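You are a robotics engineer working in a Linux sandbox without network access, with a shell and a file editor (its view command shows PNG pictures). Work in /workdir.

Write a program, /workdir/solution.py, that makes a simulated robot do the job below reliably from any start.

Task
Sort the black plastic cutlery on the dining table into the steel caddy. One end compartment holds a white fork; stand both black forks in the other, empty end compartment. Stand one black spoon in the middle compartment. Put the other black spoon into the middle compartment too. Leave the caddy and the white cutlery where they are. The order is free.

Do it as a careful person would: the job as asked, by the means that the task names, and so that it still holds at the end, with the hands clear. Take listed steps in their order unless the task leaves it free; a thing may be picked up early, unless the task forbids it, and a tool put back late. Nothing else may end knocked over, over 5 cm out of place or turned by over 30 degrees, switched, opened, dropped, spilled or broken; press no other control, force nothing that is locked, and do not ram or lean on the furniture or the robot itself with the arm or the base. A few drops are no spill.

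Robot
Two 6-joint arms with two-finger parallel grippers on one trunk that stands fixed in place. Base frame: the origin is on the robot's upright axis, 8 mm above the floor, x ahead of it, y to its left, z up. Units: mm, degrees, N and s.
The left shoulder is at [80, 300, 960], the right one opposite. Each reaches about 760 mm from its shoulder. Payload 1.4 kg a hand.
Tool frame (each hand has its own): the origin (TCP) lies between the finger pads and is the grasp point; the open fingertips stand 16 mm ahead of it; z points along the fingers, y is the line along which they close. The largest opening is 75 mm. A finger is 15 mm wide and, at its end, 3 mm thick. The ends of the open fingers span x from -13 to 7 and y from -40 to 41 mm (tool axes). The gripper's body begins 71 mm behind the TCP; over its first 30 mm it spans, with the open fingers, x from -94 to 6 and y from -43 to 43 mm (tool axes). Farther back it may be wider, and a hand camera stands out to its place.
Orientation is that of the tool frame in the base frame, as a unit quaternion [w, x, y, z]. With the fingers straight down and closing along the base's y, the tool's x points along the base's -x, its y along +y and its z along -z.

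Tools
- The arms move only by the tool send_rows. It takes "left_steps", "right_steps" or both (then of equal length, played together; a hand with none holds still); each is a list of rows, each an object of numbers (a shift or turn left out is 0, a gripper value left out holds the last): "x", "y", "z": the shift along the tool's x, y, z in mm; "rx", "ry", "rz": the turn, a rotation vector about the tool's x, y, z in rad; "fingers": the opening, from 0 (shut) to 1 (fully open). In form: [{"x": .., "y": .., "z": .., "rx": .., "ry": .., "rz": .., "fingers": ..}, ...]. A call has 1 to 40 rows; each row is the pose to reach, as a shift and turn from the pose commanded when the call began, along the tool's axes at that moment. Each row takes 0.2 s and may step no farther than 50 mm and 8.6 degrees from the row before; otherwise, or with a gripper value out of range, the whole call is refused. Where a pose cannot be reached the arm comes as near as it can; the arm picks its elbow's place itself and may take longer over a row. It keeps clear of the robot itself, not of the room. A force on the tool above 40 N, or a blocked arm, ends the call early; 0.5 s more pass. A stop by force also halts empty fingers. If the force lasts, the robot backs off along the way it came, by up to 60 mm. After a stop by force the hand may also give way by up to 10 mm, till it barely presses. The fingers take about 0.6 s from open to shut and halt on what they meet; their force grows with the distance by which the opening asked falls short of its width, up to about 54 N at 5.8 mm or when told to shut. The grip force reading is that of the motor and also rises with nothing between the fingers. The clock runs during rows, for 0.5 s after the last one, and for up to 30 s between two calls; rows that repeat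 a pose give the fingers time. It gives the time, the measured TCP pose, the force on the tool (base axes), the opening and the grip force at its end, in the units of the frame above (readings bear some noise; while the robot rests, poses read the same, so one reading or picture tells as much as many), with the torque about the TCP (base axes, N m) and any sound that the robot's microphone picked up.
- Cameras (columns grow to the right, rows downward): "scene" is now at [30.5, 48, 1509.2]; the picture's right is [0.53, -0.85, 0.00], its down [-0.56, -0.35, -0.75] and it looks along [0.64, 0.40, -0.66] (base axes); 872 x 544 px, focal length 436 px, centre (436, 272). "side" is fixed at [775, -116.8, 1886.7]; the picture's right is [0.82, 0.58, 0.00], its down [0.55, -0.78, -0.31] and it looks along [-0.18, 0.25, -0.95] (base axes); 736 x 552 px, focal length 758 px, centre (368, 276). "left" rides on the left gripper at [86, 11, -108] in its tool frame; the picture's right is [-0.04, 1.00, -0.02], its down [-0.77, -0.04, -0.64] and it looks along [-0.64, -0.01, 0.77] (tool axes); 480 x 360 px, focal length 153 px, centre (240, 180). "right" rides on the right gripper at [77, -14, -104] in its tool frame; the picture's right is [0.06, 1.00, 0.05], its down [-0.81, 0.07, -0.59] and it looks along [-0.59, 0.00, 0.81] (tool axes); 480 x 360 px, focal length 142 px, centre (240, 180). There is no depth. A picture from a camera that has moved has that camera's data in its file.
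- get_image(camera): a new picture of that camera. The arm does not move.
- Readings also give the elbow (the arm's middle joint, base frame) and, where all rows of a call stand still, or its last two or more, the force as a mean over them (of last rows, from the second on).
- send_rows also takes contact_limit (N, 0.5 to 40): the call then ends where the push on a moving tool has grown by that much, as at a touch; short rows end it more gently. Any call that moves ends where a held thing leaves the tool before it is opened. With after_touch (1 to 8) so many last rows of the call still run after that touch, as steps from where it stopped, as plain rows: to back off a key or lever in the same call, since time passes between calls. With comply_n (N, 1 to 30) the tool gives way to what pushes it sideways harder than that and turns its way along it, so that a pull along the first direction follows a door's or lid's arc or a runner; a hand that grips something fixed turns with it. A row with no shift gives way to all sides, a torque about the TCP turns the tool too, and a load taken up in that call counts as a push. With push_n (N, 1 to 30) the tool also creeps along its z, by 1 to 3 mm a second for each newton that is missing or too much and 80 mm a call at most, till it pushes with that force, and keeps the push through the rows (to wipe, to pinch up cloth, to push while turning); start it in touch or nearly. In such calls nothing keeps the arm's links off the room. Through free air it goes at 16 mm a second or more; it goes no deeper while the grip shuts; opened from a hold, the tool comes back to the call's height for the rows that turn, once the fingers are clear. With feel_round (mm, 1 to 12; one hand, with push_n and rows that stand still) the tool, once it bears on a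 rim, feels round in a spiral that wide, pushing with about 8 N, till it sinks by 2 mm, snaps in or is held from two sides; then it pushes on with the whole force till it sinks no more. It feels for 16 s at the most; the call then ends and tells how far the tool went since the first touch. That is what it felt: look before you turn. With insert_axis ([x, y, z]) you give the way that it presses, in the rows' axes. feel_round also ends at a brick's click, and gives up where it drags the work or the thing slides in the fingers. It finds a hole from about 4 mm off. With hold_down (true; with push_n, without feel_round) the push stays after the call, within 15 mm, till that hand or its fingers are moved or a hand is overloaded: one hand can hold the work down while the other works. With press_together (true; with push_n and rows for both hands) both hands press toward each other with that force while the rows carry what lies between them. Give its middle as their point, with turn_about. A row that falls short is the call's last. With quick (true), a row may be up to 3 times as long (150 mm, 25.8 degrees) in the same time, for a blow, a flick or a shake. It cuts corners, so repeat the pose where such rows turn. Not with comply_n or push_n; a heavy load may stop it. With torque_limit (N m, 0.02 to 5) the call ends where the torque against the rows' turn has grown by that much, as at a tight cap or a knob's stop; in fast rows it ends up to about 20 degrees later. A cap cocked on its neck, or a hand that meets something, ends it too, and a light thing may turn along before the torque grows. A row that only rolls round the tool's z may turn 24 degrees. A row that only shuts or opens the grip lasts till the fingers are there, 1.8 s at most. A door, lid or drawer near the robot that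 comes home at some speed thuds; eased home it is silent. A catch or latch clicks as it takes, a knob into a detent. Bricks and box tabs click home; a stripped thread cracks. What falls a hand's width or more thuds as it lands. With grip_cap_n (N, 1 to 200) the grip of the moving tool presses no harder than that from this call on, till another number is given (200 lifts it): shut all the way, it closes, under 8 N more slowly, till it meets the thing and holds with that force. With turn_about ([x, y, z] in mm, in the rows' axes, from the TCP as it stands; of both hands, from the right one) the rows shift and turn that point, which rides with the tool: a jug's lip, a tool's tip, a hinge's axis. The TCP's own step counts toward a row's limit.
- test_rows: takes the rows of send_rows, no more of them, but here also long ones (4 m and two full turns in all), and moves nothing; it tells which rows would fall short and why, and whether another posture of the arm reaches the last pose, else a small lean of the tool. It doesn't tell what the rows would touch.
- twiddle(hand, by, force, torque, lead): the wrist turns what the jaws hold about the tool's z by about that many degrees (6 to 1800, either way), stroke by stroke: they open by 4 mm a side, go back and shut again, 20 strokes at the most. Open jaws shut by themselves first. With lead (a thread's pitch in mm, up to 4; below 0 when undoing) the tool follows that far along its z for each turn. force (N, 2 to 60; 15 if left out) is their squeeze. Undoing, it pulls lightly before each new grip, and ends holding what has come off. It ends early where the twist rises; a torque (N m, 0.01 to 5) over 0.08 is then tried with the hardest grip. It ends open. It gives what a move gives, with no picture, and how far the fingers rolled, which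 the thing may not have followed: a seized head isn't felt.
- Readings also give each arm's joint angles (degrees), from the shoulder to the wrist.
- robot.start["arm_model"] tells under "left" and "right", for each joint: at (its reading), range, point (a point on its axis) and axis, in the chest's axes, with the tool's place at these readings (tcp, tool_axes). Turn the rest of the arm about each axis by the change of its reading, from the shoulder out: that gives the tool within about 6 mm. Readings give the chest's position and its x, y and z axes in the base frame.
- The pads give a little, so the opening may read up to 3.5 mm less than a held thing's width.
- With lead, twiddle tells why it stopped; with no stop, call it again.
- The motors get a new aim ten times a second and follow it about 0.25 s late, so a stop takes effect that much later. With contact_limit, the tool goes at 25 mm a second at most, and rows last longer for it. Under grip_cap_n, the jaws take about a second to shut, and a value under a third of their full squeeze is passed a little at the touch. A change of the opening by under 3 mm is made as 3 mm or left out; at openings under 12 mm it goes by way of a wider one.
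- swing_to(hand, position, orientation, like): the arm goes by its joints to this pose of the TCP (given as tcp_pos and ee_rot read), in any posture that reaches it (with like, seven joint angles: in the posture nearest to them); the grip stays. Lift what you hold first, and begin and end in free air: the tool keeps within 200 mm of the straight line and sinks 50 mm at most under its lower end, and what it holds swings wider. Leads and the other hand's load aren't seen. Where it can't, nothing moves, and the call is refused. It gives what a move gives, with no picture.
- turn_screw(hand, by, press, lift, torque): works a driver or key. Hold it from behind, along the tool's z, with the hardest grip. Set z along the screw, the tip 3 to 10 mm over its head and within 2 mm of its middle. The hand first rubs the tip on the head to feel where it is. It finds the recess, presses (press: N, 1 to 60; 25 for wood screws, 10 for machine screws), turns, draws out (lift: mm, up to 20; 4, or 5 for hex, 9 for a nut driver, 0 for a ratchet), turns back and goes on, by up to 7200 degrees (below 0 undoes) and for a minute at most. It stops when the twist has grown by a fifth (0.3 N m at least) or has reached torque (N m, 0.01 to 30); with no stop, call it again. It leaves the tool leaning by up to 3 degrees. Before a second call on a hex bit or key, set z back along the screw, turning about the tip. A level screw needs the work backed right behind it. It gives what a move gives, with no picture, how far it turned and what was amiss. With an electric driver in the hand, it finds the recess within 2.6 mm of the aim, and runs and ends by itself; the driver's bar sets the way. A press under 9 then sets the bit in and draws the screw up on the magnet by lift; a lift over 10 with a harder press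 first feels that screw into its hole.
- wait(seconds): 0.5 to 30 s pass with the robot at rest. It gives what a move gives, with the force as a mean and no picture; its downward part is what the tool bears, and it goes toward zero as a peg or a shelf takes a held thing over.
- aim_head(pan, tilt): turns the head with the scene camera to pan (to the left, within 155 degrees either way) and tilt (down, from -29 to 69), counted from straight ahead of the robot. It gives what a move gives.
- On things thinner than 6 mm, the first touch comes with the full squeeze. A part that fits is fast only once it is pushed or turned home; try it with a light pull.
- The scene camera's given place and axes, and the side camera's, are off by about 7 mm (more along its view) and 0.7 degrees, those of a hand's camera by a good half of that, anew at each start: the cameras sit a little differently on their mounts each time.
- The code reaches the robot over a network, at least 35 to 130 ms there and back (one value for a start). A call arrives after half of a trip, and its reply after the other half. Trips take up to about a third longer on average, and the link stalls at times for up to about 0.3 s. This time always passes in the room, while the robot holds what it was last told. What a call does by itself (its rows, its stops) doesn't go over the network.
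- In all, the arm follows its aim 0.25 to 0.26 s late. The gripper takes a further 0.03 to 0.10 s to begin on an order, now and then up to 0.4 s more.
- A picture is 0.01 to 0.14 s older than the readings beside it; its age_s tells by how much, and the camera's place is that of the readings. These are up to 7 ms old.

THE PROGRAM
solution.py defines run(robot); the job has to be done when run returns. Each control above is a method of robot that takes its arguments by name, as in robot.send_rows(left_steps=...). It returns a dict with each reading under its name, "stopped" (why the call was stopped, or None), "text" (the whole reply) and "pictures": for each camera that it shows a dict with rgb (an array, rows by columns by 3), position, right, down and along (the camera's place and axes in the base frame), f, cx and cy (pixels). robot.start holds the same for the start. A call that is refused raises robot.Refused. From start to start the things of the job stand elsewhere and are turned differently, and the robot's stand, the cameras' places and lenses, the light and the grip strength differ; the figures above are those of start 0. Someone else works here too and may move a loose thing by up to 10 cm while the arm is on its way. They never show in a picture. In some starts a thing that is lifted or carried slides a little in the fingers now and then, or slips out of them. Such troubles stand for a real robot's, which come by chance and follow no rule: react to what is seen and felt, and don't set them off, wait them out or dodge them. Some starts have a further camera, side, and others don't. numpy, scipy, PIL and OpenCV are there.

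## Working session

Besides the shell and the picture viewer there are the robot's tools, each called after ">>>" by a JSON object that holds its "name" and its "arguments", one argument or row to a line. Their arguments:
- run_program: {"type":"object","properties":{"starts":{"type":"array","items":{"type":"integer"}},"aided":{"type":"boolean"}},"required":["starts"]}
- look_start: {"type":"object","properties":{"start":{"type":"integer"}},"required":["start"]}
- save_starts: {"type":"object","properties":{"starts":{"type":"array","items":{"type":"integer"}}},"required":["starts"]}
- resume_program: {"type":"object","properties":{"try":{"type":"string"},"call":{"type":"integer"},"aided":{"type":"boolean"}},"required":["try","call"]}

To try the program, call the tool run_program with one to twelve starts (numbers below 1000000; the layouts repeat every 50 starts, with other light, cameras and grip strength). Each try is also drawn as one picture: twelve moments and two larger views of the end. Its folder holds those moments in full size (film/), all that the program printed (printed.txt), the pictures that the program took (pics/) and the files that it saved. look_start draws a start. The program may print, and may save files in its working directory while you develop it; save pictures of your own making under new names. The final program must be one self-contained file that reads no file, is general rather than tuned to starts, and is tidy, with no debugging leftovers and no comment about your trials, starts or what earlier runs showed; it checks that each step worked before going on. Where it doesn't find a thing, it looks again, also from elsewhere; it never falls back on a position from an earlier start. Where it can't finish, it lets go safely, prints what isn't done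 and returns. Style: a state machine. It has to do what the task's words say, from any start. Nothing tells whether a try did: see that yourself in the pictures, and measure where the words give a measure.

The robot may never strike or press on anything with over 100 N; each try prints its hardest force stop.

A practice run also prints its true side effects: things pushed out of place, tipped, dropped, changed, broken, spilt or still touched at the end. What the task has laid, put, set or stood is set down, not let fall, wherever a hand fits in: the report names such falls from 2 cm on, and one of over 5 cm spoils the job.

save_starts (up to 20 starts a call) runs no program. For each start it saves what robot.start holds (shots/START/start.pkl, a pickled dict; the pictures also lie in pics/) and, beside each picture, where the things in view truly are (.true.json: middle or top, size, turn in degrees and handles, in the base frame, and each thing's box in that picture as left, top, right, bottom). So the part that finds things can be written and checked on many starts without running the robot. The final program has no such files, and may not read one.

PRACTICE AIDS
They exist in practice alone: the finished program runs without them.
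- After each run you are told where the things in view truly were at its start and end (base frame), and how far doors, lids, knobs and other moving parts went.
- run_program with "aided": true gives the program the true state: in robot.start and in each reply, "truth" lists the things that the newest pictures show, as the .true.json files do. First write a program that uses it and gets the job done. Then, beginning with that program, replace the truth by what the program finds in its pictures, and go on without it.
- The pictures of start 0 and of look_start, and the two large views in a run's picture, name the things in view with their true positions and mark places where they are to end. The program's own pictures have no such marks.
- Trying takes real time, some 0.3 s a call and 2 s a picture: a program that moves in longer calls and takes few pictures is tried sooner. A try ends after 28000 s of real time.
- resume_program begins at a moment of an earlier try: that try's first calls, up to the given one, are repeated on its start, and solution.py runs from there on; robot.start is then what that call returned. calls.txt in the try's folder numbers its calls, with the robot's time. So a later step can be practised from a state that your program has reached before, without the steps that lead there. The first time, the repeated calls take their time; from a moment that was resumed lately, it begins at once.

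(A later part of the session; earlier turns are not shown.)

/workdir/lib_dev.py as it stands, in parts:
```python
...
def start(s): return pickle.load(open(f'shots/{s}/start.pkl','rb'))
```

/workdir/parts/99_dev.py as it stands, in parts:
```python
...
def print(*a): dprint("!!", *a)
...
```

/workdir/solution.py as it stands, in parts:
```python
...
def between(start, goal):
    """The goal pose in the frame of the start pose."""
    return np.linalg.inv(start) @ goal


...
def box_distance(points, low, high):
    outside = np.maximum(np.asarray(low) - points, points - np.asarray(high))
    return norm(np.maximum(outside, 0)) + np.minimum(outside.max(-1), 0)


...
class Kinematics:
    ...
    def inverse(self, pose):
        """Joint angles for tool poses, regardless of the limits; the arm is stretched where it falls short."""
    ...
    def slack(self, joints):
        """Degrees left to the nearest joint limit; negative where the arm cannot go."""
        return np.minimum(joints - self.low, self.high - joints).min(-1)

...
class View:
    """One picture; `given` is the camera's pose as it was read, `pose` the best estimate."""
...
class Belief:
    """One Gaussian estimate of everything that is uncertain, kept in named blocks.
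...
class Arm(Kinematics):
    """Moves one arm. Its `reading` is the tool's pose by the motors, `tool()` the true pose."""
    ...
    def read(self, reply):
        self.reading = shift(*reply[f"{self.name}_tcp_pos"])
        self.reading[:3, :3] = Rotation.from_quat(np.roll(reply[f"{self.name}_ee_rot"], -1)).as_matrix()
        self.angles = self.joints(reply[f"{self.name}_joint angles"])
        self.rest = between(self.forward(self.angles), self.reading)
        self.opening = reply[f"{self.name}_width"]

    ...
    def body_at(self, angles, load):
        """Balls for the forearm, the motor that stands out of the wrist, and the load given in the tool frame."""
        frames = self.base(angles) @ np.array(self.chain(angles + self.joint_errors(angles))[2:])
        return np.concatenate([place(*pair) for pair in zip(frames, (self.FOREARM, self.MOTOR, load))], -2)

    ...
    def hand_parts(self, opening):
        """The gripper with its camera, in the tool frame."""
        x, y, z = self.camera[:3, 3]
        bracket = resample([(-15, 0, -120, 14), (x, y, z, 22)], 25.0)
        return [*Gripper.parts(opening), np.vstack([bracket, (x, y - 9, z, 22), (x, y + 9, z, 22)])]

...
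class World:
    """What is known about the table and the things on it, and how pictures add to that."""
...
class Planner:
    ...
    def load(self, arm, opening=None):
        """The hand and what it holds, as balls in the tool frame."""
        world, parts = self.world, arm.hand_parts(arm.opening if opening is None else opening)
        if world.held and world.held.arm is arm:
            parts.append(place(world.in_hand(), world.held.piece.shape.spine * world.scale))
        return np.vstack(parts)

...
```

View /workdir/tmp/ends.png

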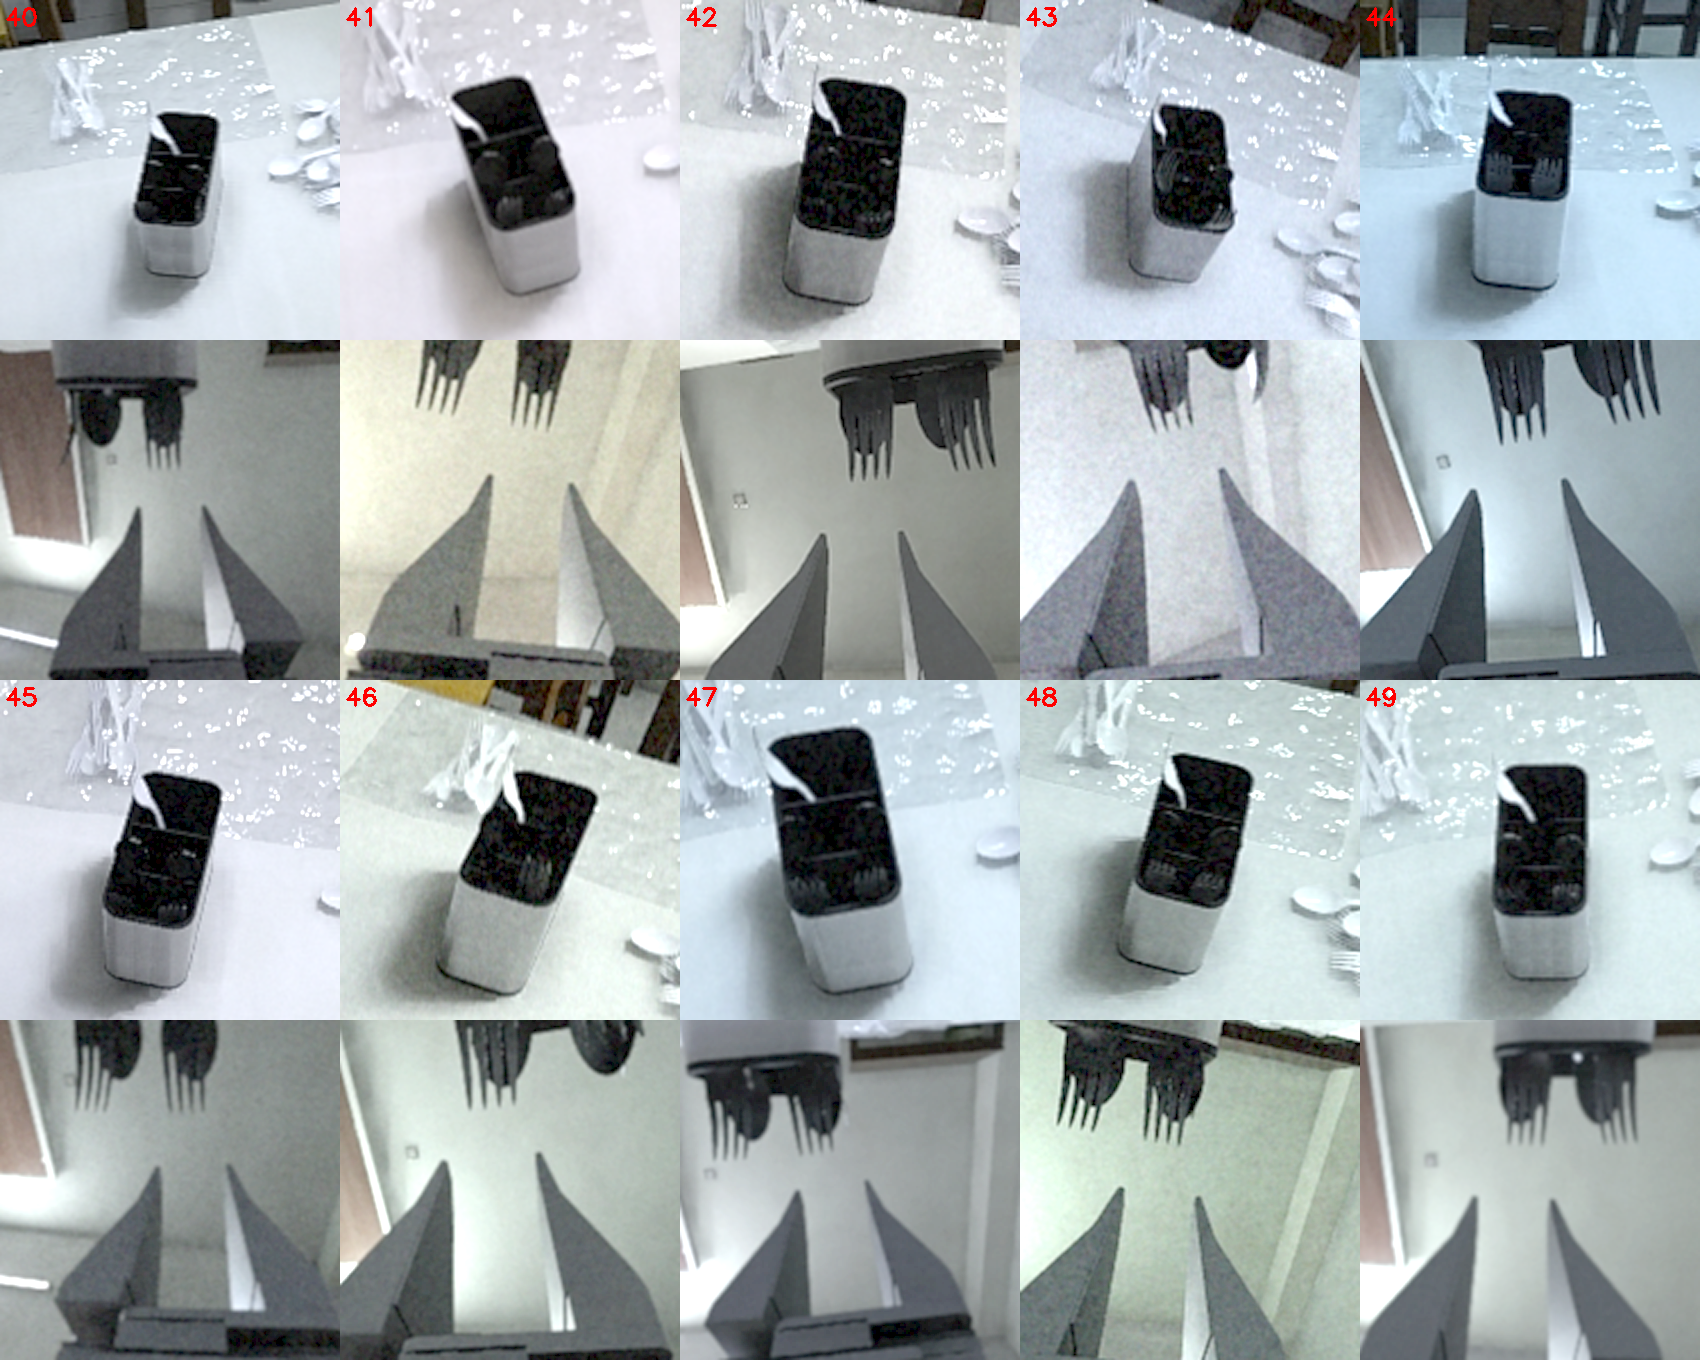

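>>> {"name": "run_program", "arguments": {
  "starts": [100,101,102,103,104,105,106,107,108,109,110,113],
  "aided": false
}}

```text
start 100: the program ran to its end; ended at 533 s after 303 calls; force stops 0; side effects: none; picture: runs/039_start100/film.png
truly, at the start (base frame, mm): plastic fork middle [664.0, 0.0, 800.0], turned -31.0 degrees; left caddy compartment top [762.0, 179.0, 804.0], turned -9.0 degrees; plastic fork middle [630.0, 155.0, 800.0], turned 87.0 degrees; plastic spoon middle [770.0, 310.0, 800.0], turned -164.0 degrees; middle caddy compartment top [819.0, 170.0, 804.0], turned -9.0 degrees; plastic spoon middle [547.0, 365.0, 800.0], turned 102.0 degrees; plastic fork middle [787.0, -119.0, 800.0], turned 91.0 degrees; cutlery caddy middle [819.0, 170.0, 856.0], turned -9.0 degrees
truly, at the end (base frame, mm): plastic fork middle [742.0, 204.0, 884.0], turned 166.0 degrees; left caddy compartment top [761.0, 179.0, 804.0], turned -9.0 degrees; plastic fork middle [735.0, 163.0, 884.0], turned 177.0 degrees; plastic spoon middle [794.0, 151.0, 880.0], turned -149.0 degrees; middle caddy compartment top [818.0, 170.0, 804.0], turned -9.0 degrees; plastic spoon middle [802.0, 197.0, 880.0], turned 142.0 degrees

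start 101: the program ran to its end; ended at 423 s after 239 calls; force stops 0; side effects: none; picture: runs/039_start101/film.png
truly, at the start (base frame, mm): plastic fork middle [459.0, 394.0, 807.0], turned 31.0 degrees; left caddy compartment top [491.0, 632.0, 810.0], turned 70.0 degrees; plastic fork middle [445.0, 495.0, 807.0], turned 61.0 degrees; plastic spoon middle [292.0, 722.0, 807.0], turned 26.0 degrees; middle caddy compartment top [512.0, 688.0, 810.0], turned 70.0 degrees; plastic spoon middle [294.0, 543.0, 807.0], turned 37.0 degrees; cutlery caddy middle [512.0, 688.0, 864.0], turned 70.0 degrees; plastic fork middle [512.0, 753.0, 891.0], turned 164.0 degrees; small flowered vase middle [166.0, 1020.0, 838.0], turned 41.0 degrees
truly, at the end (base frame, mm): plastic fork middle [461.0, 617.0, 892.0], turned -115.0 degrees; left caddy compartment top [491.0, 632.0, 810.0], turned 70.0 degrees; plastic fork middle [502.0, 602.0, 893.0], turned -92.0 degrees; plastic spoon middle [483.0, 677.0, 888.0], turned -120.0 degrees; middle caddy compartment top [512.0, 688.0, 810.0], turned 70.0 degrees; plastic spoon middle [523.0, 660.0, 888.0], turned -45.0 degrees
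approach: the piece is not where it was

start 102: the program ran to its end; ended at 421 s after 259 calls; force stops 0; side effects: none; picture: runs/039_start102/film.png
truly, at the start (base frame, mm): plastic fork middle [632.0, -92.0, 817.0], turned 74.0 degrees; left caddy compartment top [733.0, 90.0, 821.0], turned 13.0 degrees; plastic fork middle [543.0, 67.0, 817.0], turned -144.0 degrees; plastic spoon middle [621.0, 226.0, 817.0], turned -75.0 degrees; middle caddy compartment top [793.0, 103.0, 821.0], turned 13.0 degrees; plastic spoon middle [503.0, 284.0, 817.0], turned 65.0 degrees; plastic fork middle [773.0, -184.0, 817.0], turned 93.0 degrees; plastic fork middle [790.0, -156.0, 815.0], turned 96.0 degrees; plastic fork middle [806.0, -151.0, 823.0], turned 68.0 degrees; cutlery caddy middle [793.0, 103.0, 877.0], turned 13.0 degrees
truly, at the end (base frame, mm): plastic fork middle [722.0, 62.0, 907.0], turned -171.0 degrees; left caddy compartment top [733.0, 90.0, 821.0], turned 13.0 degrees; plastic fork middle [703.0, 107.0, 906.0], turned -175.0 degrees; plastic spoon middle [789.0, 79.0, 895.0], turned -164.0 degrees; middle caddy compartment top [793.0, 103.0, 821.0], turned 13.0 degrees; plastic spoon middle [780.0, 118.0, 895.0], turned 175.0 degrees
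lift: stopped in row 4 (left hand): the held thing left the tool; the commanded pose is now the measured one

start 103: the program ran to its end; ended at 393 s after 241 calls; force stops 0; side effects: none; picture: runs/039_start103/film.png
truly, at the start (base frame, mm): plastic fork middle [444.0, -492.0, 825.0], turned 89.0 degrees; left caddy compartment top [675.0, -446.0, 829.0], turned -52.0 degrees; plastic fork middle [476.0, -331.0, 825.0], turned -48.0 degrees; plastic spoon middle [772.0, -264.0, 825.0], turned 101.0 degrees; middle caddy compartment top [713.0, -495.0, 829.0], turned -52.0 degrees; plastic spoon middle [551.0, -250.0, 825.0], turned -82.0 degrees; plastic fork middle [474.0, -701.0, 825.0], turned 49.0 degrees; plastic fork middle [505.0, -694.0, 823.0], turned 52.0 degrees; plastic fork middle [521.0, -701.0, 831.0], turned 24.0 degrees; plastic spoon middle [503.0, -735.0, 831.0], turned 25.0 degrees; plastic fork middle [534.0, -709.0, 825.0], turned 46.0 degrees; plastic fork middle [514.0, -782.0, 825.0], turned 57.0 degrees; plastic fork middle [531.0, -803.0, 828.0], turned 34.0 degrees; plastic spoon middle [556.0, -734.0, 830.0], turned 70.0 degrees; plastic fork middle [554.0, -801.0, 833.0], turned 7.0 degrees; plastic fork middle [545.0, -823.0, 827.0], turned 58.0 degrees
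truly, at the end (base frame, mm): plastic fork middle [643.0, -439.0, 914.0], turned 136.0 degrees; left caddy compartment top [675.0, -445.0, 829.0], turned -52.0 degrees; plastic fork middle [677.0, -412.0, 914.0], turned 126.0 degrees; plastic spoon middle [718.0, -461.0, 910.0], turned 114.0 degrees; middle caddy compartment top [712.0, -494.0, 829.0], turned -52.0 degrees; plastic spoon middle [678.0, -491.0, 911.0], turned -176.0 degrees

start 104: the program ran to its end; ended at 334 s after 195 calls; force stops 0; side effects: none; picture: runs/039_start104/film.png
truly, at the start (base frame, mm): plastic fork middle [274.0, -280.0, 745.0], turned -105.0 degrees; left caddy compartment top [493.0, -99.0, 749.0], turned -15.0 degrees; plastic fork middle [362.0, -103.0, 745.0], turned -139.0 degrees; plastic spoon middle [488.0, 116.0, 745.0], turned -41.0 degrees; middle caddy compartment top [548.0, -114.0, 749.0], turned -15.0 degrees; plastic spoon middle [308.0, 89.0, 745.0], turned 133.0 degrees; plastic fork middle [502.0, -367.0, 745.0], turned 86.0 degrees; plastic fork middle [521.0, -344.0, 743.0], turned 89.0 degrees; plastic fork middle [536.0, -341.0, 751.0], turned 61.0 degrees; plastic spoon middle [541.0, -375.0, 751.0], turned 62.0 degrees; plastic fork middle [549.0, -339.0, 745.0], turned 83.0 degrees; plastic spoon middle [579.0, -346.0, 750.0], turned 107.0 degrees; plastic spoon middle [596.0, -303.0, 745.0], turned 96.0 degrees; plastic fork middle [575.0, -403.0, 745.0], turned 94.0 degrees; cutlery caddy middle [548.0, -114.0, 800.0], turned -15.0 degrees; plastic fork middle [599.0, -409.0, 748.0], turned 71.0 degrees
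truly, at the end (base frame, mm): plastic fork middle [477.0, -72.0, 828.0], turned 158.0 degrees; left caddy compartment top [493.0, -99.0, 749.0], turned -15.0 degrees; plastic fork middle [465.0, -112.0, 828.0], turned 176.0 degrees; plastic spoon middle [522.0, -130.0, 825.0], turned -154.0 degrees; middle caddy compartment top [548.0, -114.0, 749.0], turned -15.0 degrees; plastic spoon middle [536.0, -86.0, 825.0], turned 132.0 degrees

start 105: the program ran to its end; ended at 465 s after 288 calls; force stops 0; side effects: none; picture: runs/039_start105/film.png
truly, at the start (base frame, mm): plastic fork middle [611.0, -15.0, 827.0], turned 37.0 degrees; left caddy compartment top [767.0, 192.0, 831.0], turned 14.0 degrees; plastic fork middle [631.0, 122.0, 827.0], turned 16.0 degrees; plastic spoon middle [620.0, 256.0, 827.0], turned 165.0 degrees; middle caddy compartment top [829.0, 207.0, 831.0], turned 14.0 degrees; plastic spoon middle [568.0, 189.0, 827.0], turned -15.0 degrees; cutlery caddy middle [829.0, 207.0, 889.0], turned 14.0 degrees
truly, at the end (base frame, mm): plastic fork middle [749.0, 164.0, 920.0], turned -175.0 degrees; left caddy compartment top [766.0, 192.0, 831.0], turned 14.0 degrees; plastic fork middle [735.0, 209.0, 920.0], turned 164.0 degrees; plastic spoon middle [800.0, 226.0, 916.0], turned 160.0 degrees; middle caddy compartment top [829.0, 207.0, 831.0], turned 14.0 degrees; plastic spoon middle [824.0, 181.0, 908.0], turned -168.0 degrees

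start 106: the program ran to its end; ended at 340 s after 200 calls; force stops 0; side effects: none; picture: runs/039_start106/film.png
truly, at the start (base frame, mm): plastic fork middle [473.0, -179.0, 734.0], turned -116.0 degrees; left caddy compartment top [506.0, -22.0, 738.0], turned -10.0 degrees; plastic fork middle [281.0, 7.0, 734.0], turned 87.0 degrees; plastic spoon middle [483.0, 137.0, 734.0], turned 62.0 degrees; middle caddy compartment top [563.0, -32.0, 738.0], turned -10.0 degrees; plastic spoon middle [371.0, 148.0, 734.0], turned 96.0 degrees; plastic fork middle [521.0, -298.0, 734.0], turned 87.0 degrees; plastic fork middle [540.0, -275.0, 732.0], turned 89.0 degrees; plastic fork middle [555.0, -272.0, 740.0], turned 61.0 degrees; plastic spoon middle [560.0, -306.0, 740.0], turned 62.0 degrees; plastic fork middle [568.0, -270.0, 734.0], turned 83.0 degrees; plastic spoon middle [598.0, -276.0, 738.0], turned 108.0 degrees; plastic fork middle [594.0, -333.0, 734.0], turned 94.0 degrees; plastic fork middle [618.0, -339.0, 738.0], turned 72.0 degrees; plastic spoon middle [614.0, -234.0, 734.0], turned 97.0 degrees; plastic fork middle [632.0, -325.0, 741.0], turned 45.0 degrees
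truly, at the end (base frame, mm): plastic fork middle [479.0, -40.0, 818.0], turned -179.0 degrees; left caddy compartment top [506.0, -22.0, 738.0], turned -10.0 degrees; plastic fork middle [487.0, 3.0, 817.0], turned 158.0 degrees; plastic spoon middle [557.0, -13.0, 807.0], turned 158.0 degrees; middle caddy compartment top [563.0, -32.0, 738.0], turned -10.0 degrees; plastic spoon middle [538.0, -52.0, 815.0], turned 172.0 degrees

start 107: the program ran to its end; ended at 340 s after 200 calls; force stops 0; side effects: none; picture: runs/039_start107/film.png
truly, at the start (base frame, mm): plastic fork middle [460.0, -119.0, 753.0], turned 31.0 degrees; left caddy compartment top [540.0, 126.0, 757.0], turned 0.0 degrees; plastic fork middle [479.0, 40.0, 753.0], turned -89.0 degrees; plastic spoon middle [430.0, 302.0, 753.0], turned -45.0 degrees; middle caddy compartment top [598.0, 126.0, 757.0], turned 0.0 degrees; plastic spoon middle [327.0, 293.0, 753.0], turned -90.0 degrees; plastic fork middle [589.0, -168.0, 753.0], turned 98.0 degrees; cutlery caddy middle [598.0, 126.0, 809.0], turned 0.0 degrees; plastic fork middle [603.0, -142.0, 751.0], turned 101.0 degrees; plastic fork middle [618.0, -135.0, 759.0], turned 72.0 degrees; plastic fork middle [655.0, 147.0, 834.0], turned 91.0 degrees; plastic spoon middle [630.0, -168.0, 759.0], turned 73.0 degrees; plastic fork middle [630.0, -131.0, 753.0], turned 95.0 degrees; plastic fork middle [668.0, -189.0, 753.0], turned 106.0 degrees; small flowered vase middle [594.0, 529.0, 782.0], turned -4.0 degrees; plastic spoon middle [661.0, -131.0, 758.0], turned 119.0 degrees
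truly, at the end (base frame, mm): plastic fork middle [517.0, 147.0, 837.0], turned 174.0 degrees; left caddy compartment top [540.0, 126.0, 757.0], turned 0.0 degrees; plastic fork middle [530.0, 90.0, 837.0], turned -110.0 degrees; plastic spoon middle [577.0, 102.0, 833.0], turned -143.0 degrees; middle caddy compartment top [598.0, 126.0, 757.0], turned 0.0 degrees; plastic spoon middle [576.0, 150.0, 834.0], turned 130.0 degrees

start 108: the program ran to its end; ended at 478 s after 277 calls; force stops 0; side effects: none; picture: runs/039_start108/film.png
truly, at the start (base frame, mm): plastic fork middle [459.0, -221.0, 743.0], turned 145.0 degrees; left caddy compartment top [564.0, -111.0, 747.0], turned -7.0 degrees; plastic fork middle [387.0, -119.0, 743.0], turned -19.0 degrees; plastic spoon middle [573.0, 65.0, 743.0], turned -118.0 degrees; middle caddy compartment top [626.0, -118.0, 747.0], turned -7.0 degrees; plastic spoon middle [426.0, 138.0, 743.0], turned 112.0 degrees; plastic fork middle [555.0, -389.0, 743.0], turned 86.0 degrees; plastic fork middle [575.0, -366.0, 741.0], turned 87.0 degrees; plastic fork middle [590.0, -363.0, 749.0], turned 60.0 degrees; plastic spoon middle [595.0, -398.0, 749.0], turned 61.0 degrees; plastic fork middle [603.0, -362.0, 743.0], turned 82.0 degrees; plastic spoon middle [633.0, -368.0, 748.0], turned 107.0 degrees; plastic spoon middle [650.0, -326.0, 743.0], turned 96.0 degrees; plastic fork middle [628.0, -426.0, 743.0], turned 93.0 degrees; cutlery caddy middle [626.0, -118.0, 802.0], turned -7.0 degrees; plastic fork middle [649.0, -432.0, 747.0], turned 74.0 degrees
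truly, at the end (base frame, mm): plastic fork middle [537.0, -130.0, 832.0], turned -170.0 degrees; left caddy compartment top [564.0, -111.0, 747.0], turned -7.0 degrees; plastic fork middle [542.0, -85.0, 832.0], turned 167.0 degrees; plastic spoon middle [606.0, -90.0, 829.0], turned 132.0 degrees; middle caddy compartment top [626.0, -118.0, 747.0], turned -7.0 degrees; plastic spoon middle [601.0, -139.0, 828.0], turned -176.0 degrees
lay_down: stopped in row 1 (left hand): the held thing left the tool; the commanded pose is now the measured one
lift: stopped in row 4 (right hand): the held thing left the tool; the commanded pose is now the measured one

start 109: the program ran to its end; ended at 391 s after 228 calls; force stops 0; side effects: none; picture: runs/039_start109/film.png
truly, at the start (base frame, mm): plastic fork middle [363.0, -225.0, 742.0], turned -15.0 degrees; left caddy compartment top [530.0, -18.0, 746.0], turned -10.0 degrees; plastic fork middle [360.0, -79.0, 742.0], turned -4.0 degrees; plastic spoon middle [586.0, 106.0, 742.0], turned -142.0 degrees; middle caddy compartment top [587.0, -29.0, 746.0], turned -10.0 degrees; plastic spoon middle [374.0, 153.0, 742.0], turned 73.0 degrees; plastic fork middle [547.0, -301.0, 742.0], turned 88.0 degrees; plastic fork middle [565.0, -278.0, 740.0], turned 90.0 degrees; plastic fork middle [581.0, -274.0, 747.0], turned 62.0 degrees; plastic spoon middle [586.0, -308.0, 748.0], turned 63.0 degrees; plastic fork middle [594.0, -273.0, 742.0], turned 84.0 degrees; plastic spoon middle [623.0, -278.0, 746.0], turned 109.0 degrees; plastic fork middle [620.0, -335.0, 742.0], turned 95.0 degrees; plastic fork middle [644.0, -340.0, 745.0], turned 73.0 degrees; plastic spoon middle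 [639.0, -236.0, 742.0], turned 98.0 degrees; plastic fork middle [658.0, -326.0, 749.0], turned 46.0 degrees
truly, at the end (base frame, mm): plastic fork middle [503.0, -36.0, 826.0], turned -179.0 degrees; left caddy compartment top [530.0, -18.0, 746.0], turned -10.0 degrees; plastic fork middle [513.0, 8.0, 825.0], turned 166.0 degrees; plastic spoon middle [561.0, -50.0, 823.0], turned 170.0 degrees; middle caddy compartment top [587.0, -29.0, 746.0], turned -10.0 degrees; plastic spoon middle [570.0, -2.0, 822.0], turned 129.0 degrees
approach: the piece is not where it was
lift: stopped in row 4 (right hand): the held thing left the tool; the commanded pose is now the measured one

start 110: the program ran to its end; ended at 451 s after 267 calls; force stops 0; side effects: none; picture: runs/039_start110/film.png
truly, at the start (base frame, mm): plastic fork middle [347.0, -67.0, 729.0], turned -135.0 degrees; left caddy compartment top [525.0, 91.0, 733.0], turned 6.0 degrees; plastic fork middle [381.0, 41.0, 729.0], turned -12.0 degrees; plastic spoon middle [412.0, 161.0, 729.0], turned -98.0 degrees; middle caddy compartment top [585.0, 98.0, 733.0], turned 6.0 degrees; plastic spoon middle [288.0, 219.0, 729.0], turned 68.0 degrees; plastic fork middle [577.0, -178.0, 729.0], turned 99.0 degrees; plastic fork middle [592.0, -152.0, 727.0], turned 101.0 degrees; cutlery caddy middle [585.0, 98.0, 787.0], turned 6.0 degrees; plastic fork middle [605.0, -146.0, 735.0], turned 73.0 degrees; small flowered vase middle [573.0, 504.0, 756.0], turned -4.0 degrees; plastic spoon middle [617.0, -178.0, 735.0], turned 74.0 degrees; plastic fork middle [638.0, 125.0, 813.0], turned 97.0 degrees; plastic fork middle [617.0, -141.0, 729.0], turned 95.0 degrees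; plastic fork middle [655.0, -197.0, 729.0], turned 106.0 degrees; plastic spoon middle [648.0, -141.0, 734.0], turned 120.0 degrees
truly, at the end (base frame, mm): plastic fork middle [509.0, 70.0, 817.0], turned -160.0 degrees; left caddy compartment top [525.0, 91.0, 733.0], turned 6.0 degrees; plastic fork middle [498.0, 110.0, 816.0], turned -177.0 degrees; plastic spoon middle [568.0, 72.0, 812.0], turned -153.0 degrees; middle caddy compartment top [585.0, 98.0, 733.0], turned 6.0 degrees; plastic spoon middle [561.0, 119.0, 812.0], turned 171.0 degrees
lift: stopped in row 4 (left hand): the held thing left the tool; the commanded pose is now the measured one
approach: the left arm did not arrive

start 113: the program ran to its end; ended at 473 s after 283 calls; force stops 0; side effects: none; picture: runs/039_start113/film.png
truly, at the start (base frame, mm): plastic fork middle [453.0, -449.0, 791.0], turned -68.0 degrees; left caddy compartment top [634.0, -491.0, 794.0], turned -34.0 degrees; plastic fork middle [508.0, -428.0, 791.0], turned 134.0 degrees; plastic spoon middle [764.0, -370.0, 791.0], turned -155.0 degrees; middle caddy compartment top [681.0, -523.0, 794.0], turned -34.0 degrees; plastic spoon middle [516.0, -241.0, 791.0], turned -136.0 degrees; cutlery caddy middle [681.0, -523.0, 845.0], turned -34.0 degrees; plastic fork middle [443.0, -677.0, 791.0], turned 44.0 degrees; plastic fork middle [474.0, -673.0, 789.0], turned 47.0 degrees; plastic fork middle [489.0, -682.0, 796.0], turned 18.0 degrees; plastic fork middle [500.0, -690.0, 791.0], turned 40.0 degrees; plastic fork middle [740.0, -537.0, 870.0], turned 65.0 degrees; plastic spoon middle [468.0, -712.0, 795.0], turned 19.0 degrees; plastic spoon middle [519.0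, -716.0, 795.0], turned 65.0 degrees; plastic spoon middle [562.0, -695.0, 791.0], turned 54.0 degrees
truly, at the end (base frame, mm): plastic fork middle [604.0, -498.0, 871.0], turned 158.0 degrees; left caddy compartment top [634.0, -491.0, 794.0], turned -34.0 degrees; plastic fork middle [628.0, -461.0, 872.0], turned 144.0 degrees; plastic spoon middle [686.0, -500.0, 862.0], turned 146.0 degrees; middle caddy compartment top [681.0, -523.0, 794.0], turned -34.0 degrees; plastic spoon middle [652.0, -529.0, 869.0], turned 162.0 degrees
approach: the piece is not where it was
```

```bash
cd /workdir; grep -n -B8 -A6 swing runs/039_start110/calls.txt | cut -d- -f2- | cut -c1-150; ls runs/039_start110/film; ls runs/039_start110/pics | grep png | tr '\n' ' '
```

```text
95 160.7 s send_rows
96 161.7 s send_rows
97 162.7 s send_rows
98 163.6 s send_rows
99 165.8 s send_rows
100 167.3 s send_rows
101 168.7 s send_rows
102 170.5 s send_rows
103:103 171.2 s swing_to
104:104 171.9 s swing_to
105 173.1 s send_rows
106 174.4 s send_rows
107 175.8 s send_rows
108 182.2 s send_rows
109 182.3 s get_image
110 195.7 s send_rows
111 195.7 s get_image
112 200.3 s send_rows
113:113 201.0 s swing_to
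114:114 201.8 s swing_to
115 201.8 s get_image
116 203.6 s send_rows
117:117 204.3 s swing_to
118:118 205.1 s swing_to
119 206.4 s send_rows
120 207.8 s send_rows
121 214.5 s send_rows
122 214.5 s get_image
123 228.6 s send_rows
124 228.7 s get_image
00_0s.png
01_23s.png
02_58s.png
03_80s.png
04_109s.png
05_141s.png
06_182s.png
07_241s.png
08_293s.png
09_350s.png
10_428s.png
11_451s.png
000_left.png 000_right.png 000_scene.png 000_side.png 005_scene.png 008_left.png 010_left.png 013_left.png 015_left.png 017_left.png 033_left.png 035_left.png 038_scene.png 039_left.png 052_left.png 057_scene.png 060_left.png 062_left.png 064_left.png 080_left.png 082_left.png 085_scene.png 086_left.png 099_left.png 104_scene.png 107_left.png 109_left.png 111_left.png 132_scene.png 135_left.png 139_left.png 147_scene.png 150_right.png 152_right.png 154_right.png 156_right.png 159_right.png 172_right.png 187_scene.png 189_left.png 192_left.png 194_left.png 208_left.png 223_scene.png 225_right.png 227_right.png 229_right.png 242_right.png 244_right.png 247_scene.png 248_right.png 259_right.png 264_scene.png 266_right.png 268_right.png 270_right.png 283_right.png 285_right.png 287_scene.png 288_right.png 299_right.png 303_scene.png 
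```

View /workdir/runs/039_start110/film.png

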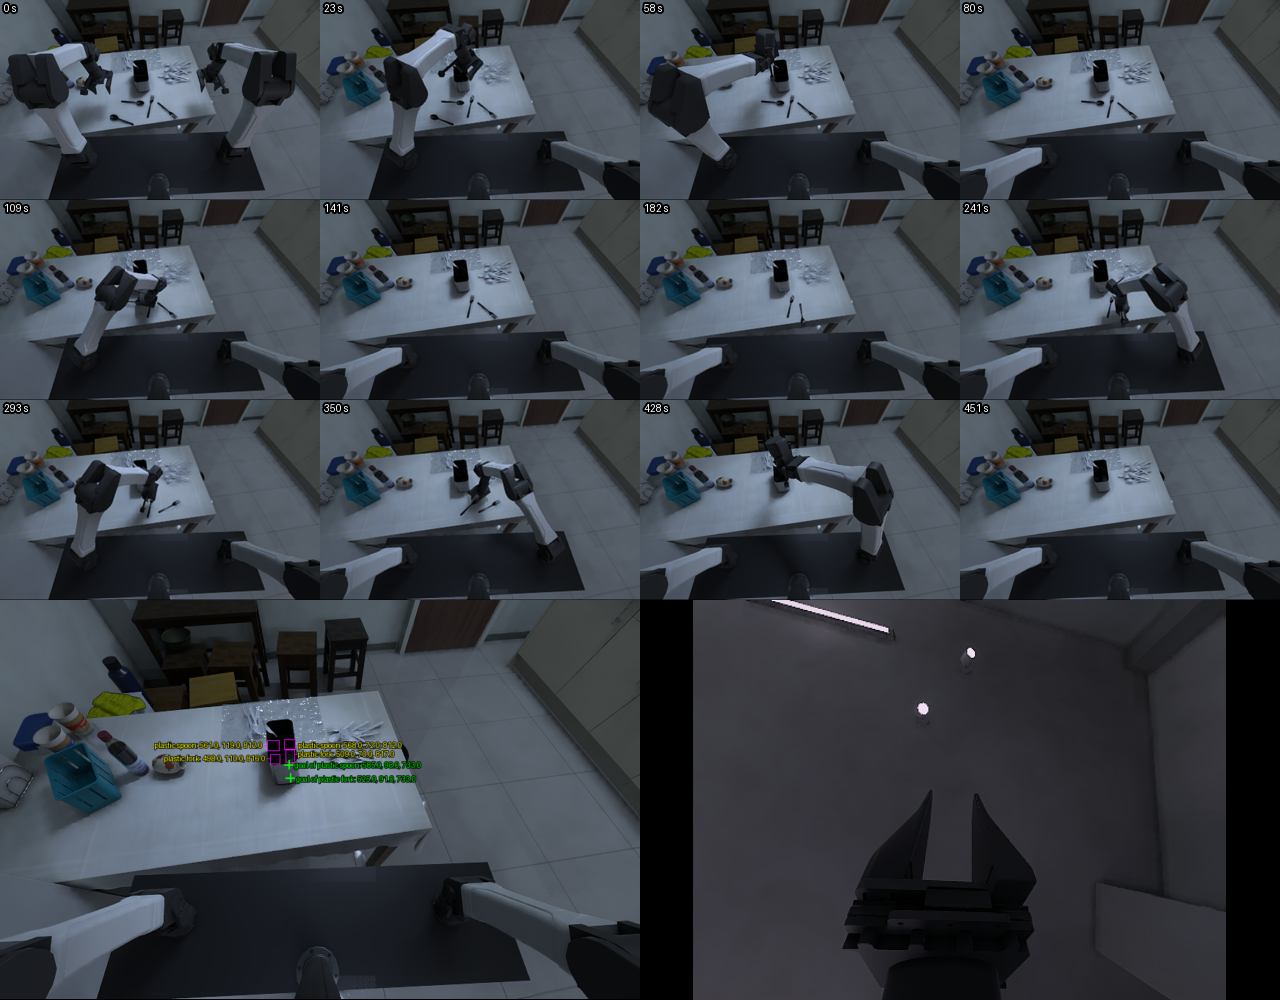

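```bash
cd /workdir; cat > tmp/q110.py <<'E'
import sys,json,pickle,glob; sys.path.insert(0,'/workdir')
exec(open('/workdir/solution.py').read())
np.set_printoptions(precision=1,suppress=True,linewidth=200)
d=pickle.load(open('shots/10/start.pkl','rb'))
def cam(f):
    j=json.load(open(f)); j['rgb']=np.zeros((9,9,3)); return View('left',j).given
class R: start=d
a=Arm(R,'left',Belief()); print(a.low,a.high,a.root)
c=between(a.reading,cam('runs/039_start110/pics/000_left.json'))
for n in (107,109,111,135,139):
    T=cam(f'runs/039_start110/pics/{n}_left.json')@np.linalg.inv(c); q=a.inverse(T)
    B=a.body_at(q,np.vstack(a.hand_parts(40)))
    print(n,T[:3,3],q,round(a.slack(q),1),'platform gap',(box_distance(B[:,:3],*World.PLATFORM)-B[:,3]).min().round(1),'cam',(T@c)[:3,3])
ims=[cv2.imread(f'runs/039_start110/pics/{n}_left.png') for n in (135,139)]
cv2.imwrite('tmp/a.png',(np.clip(np.hstack(ims)/np.percentile(ims,98),0,1)**.6*255).astype(np.uint8))
E
python3 tmp/q110.py
```

```text
[ -71.   -88.    25.8  -88.   -88.  -118. ] [140. 118. 175.  88.  88. 118.] [ 59.9 300.2 959.9]
107 [ 302.2 -116.5  861. ] [-65.9  53.   55.3  68.4  -3.6  67.5] 5.1 platform gap 49.2 cam [354.1 -64.1 968.4]
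109 [ 303.3 -121.4  799.7] [-66.   56.9  62.2  57.   -3.7  67.8] 5.0 platform gap 45.8 cam [355.  -68.6 907. ]
111 [ 301.2 -118.3  763.9] [-66.3  60.7  63.5  53.4  -4.1  67.7] 4.7 platform gap 44.0 cam [353.3 -68.4 872.3]
135 [258.8 -55.4 862.8] [-68.3  25.6 101.7  46.   -3.7 104.7] 2.7 platform gap 10.0 cam [325.8 -46.6 974.1]
139 [261.7 -69.5 833.4] [-68.5  27.9 106.7  34.1  -3.5 105.1] 2.5 platform gap 0.3 cam [325.7 -52.9 945.6]
```

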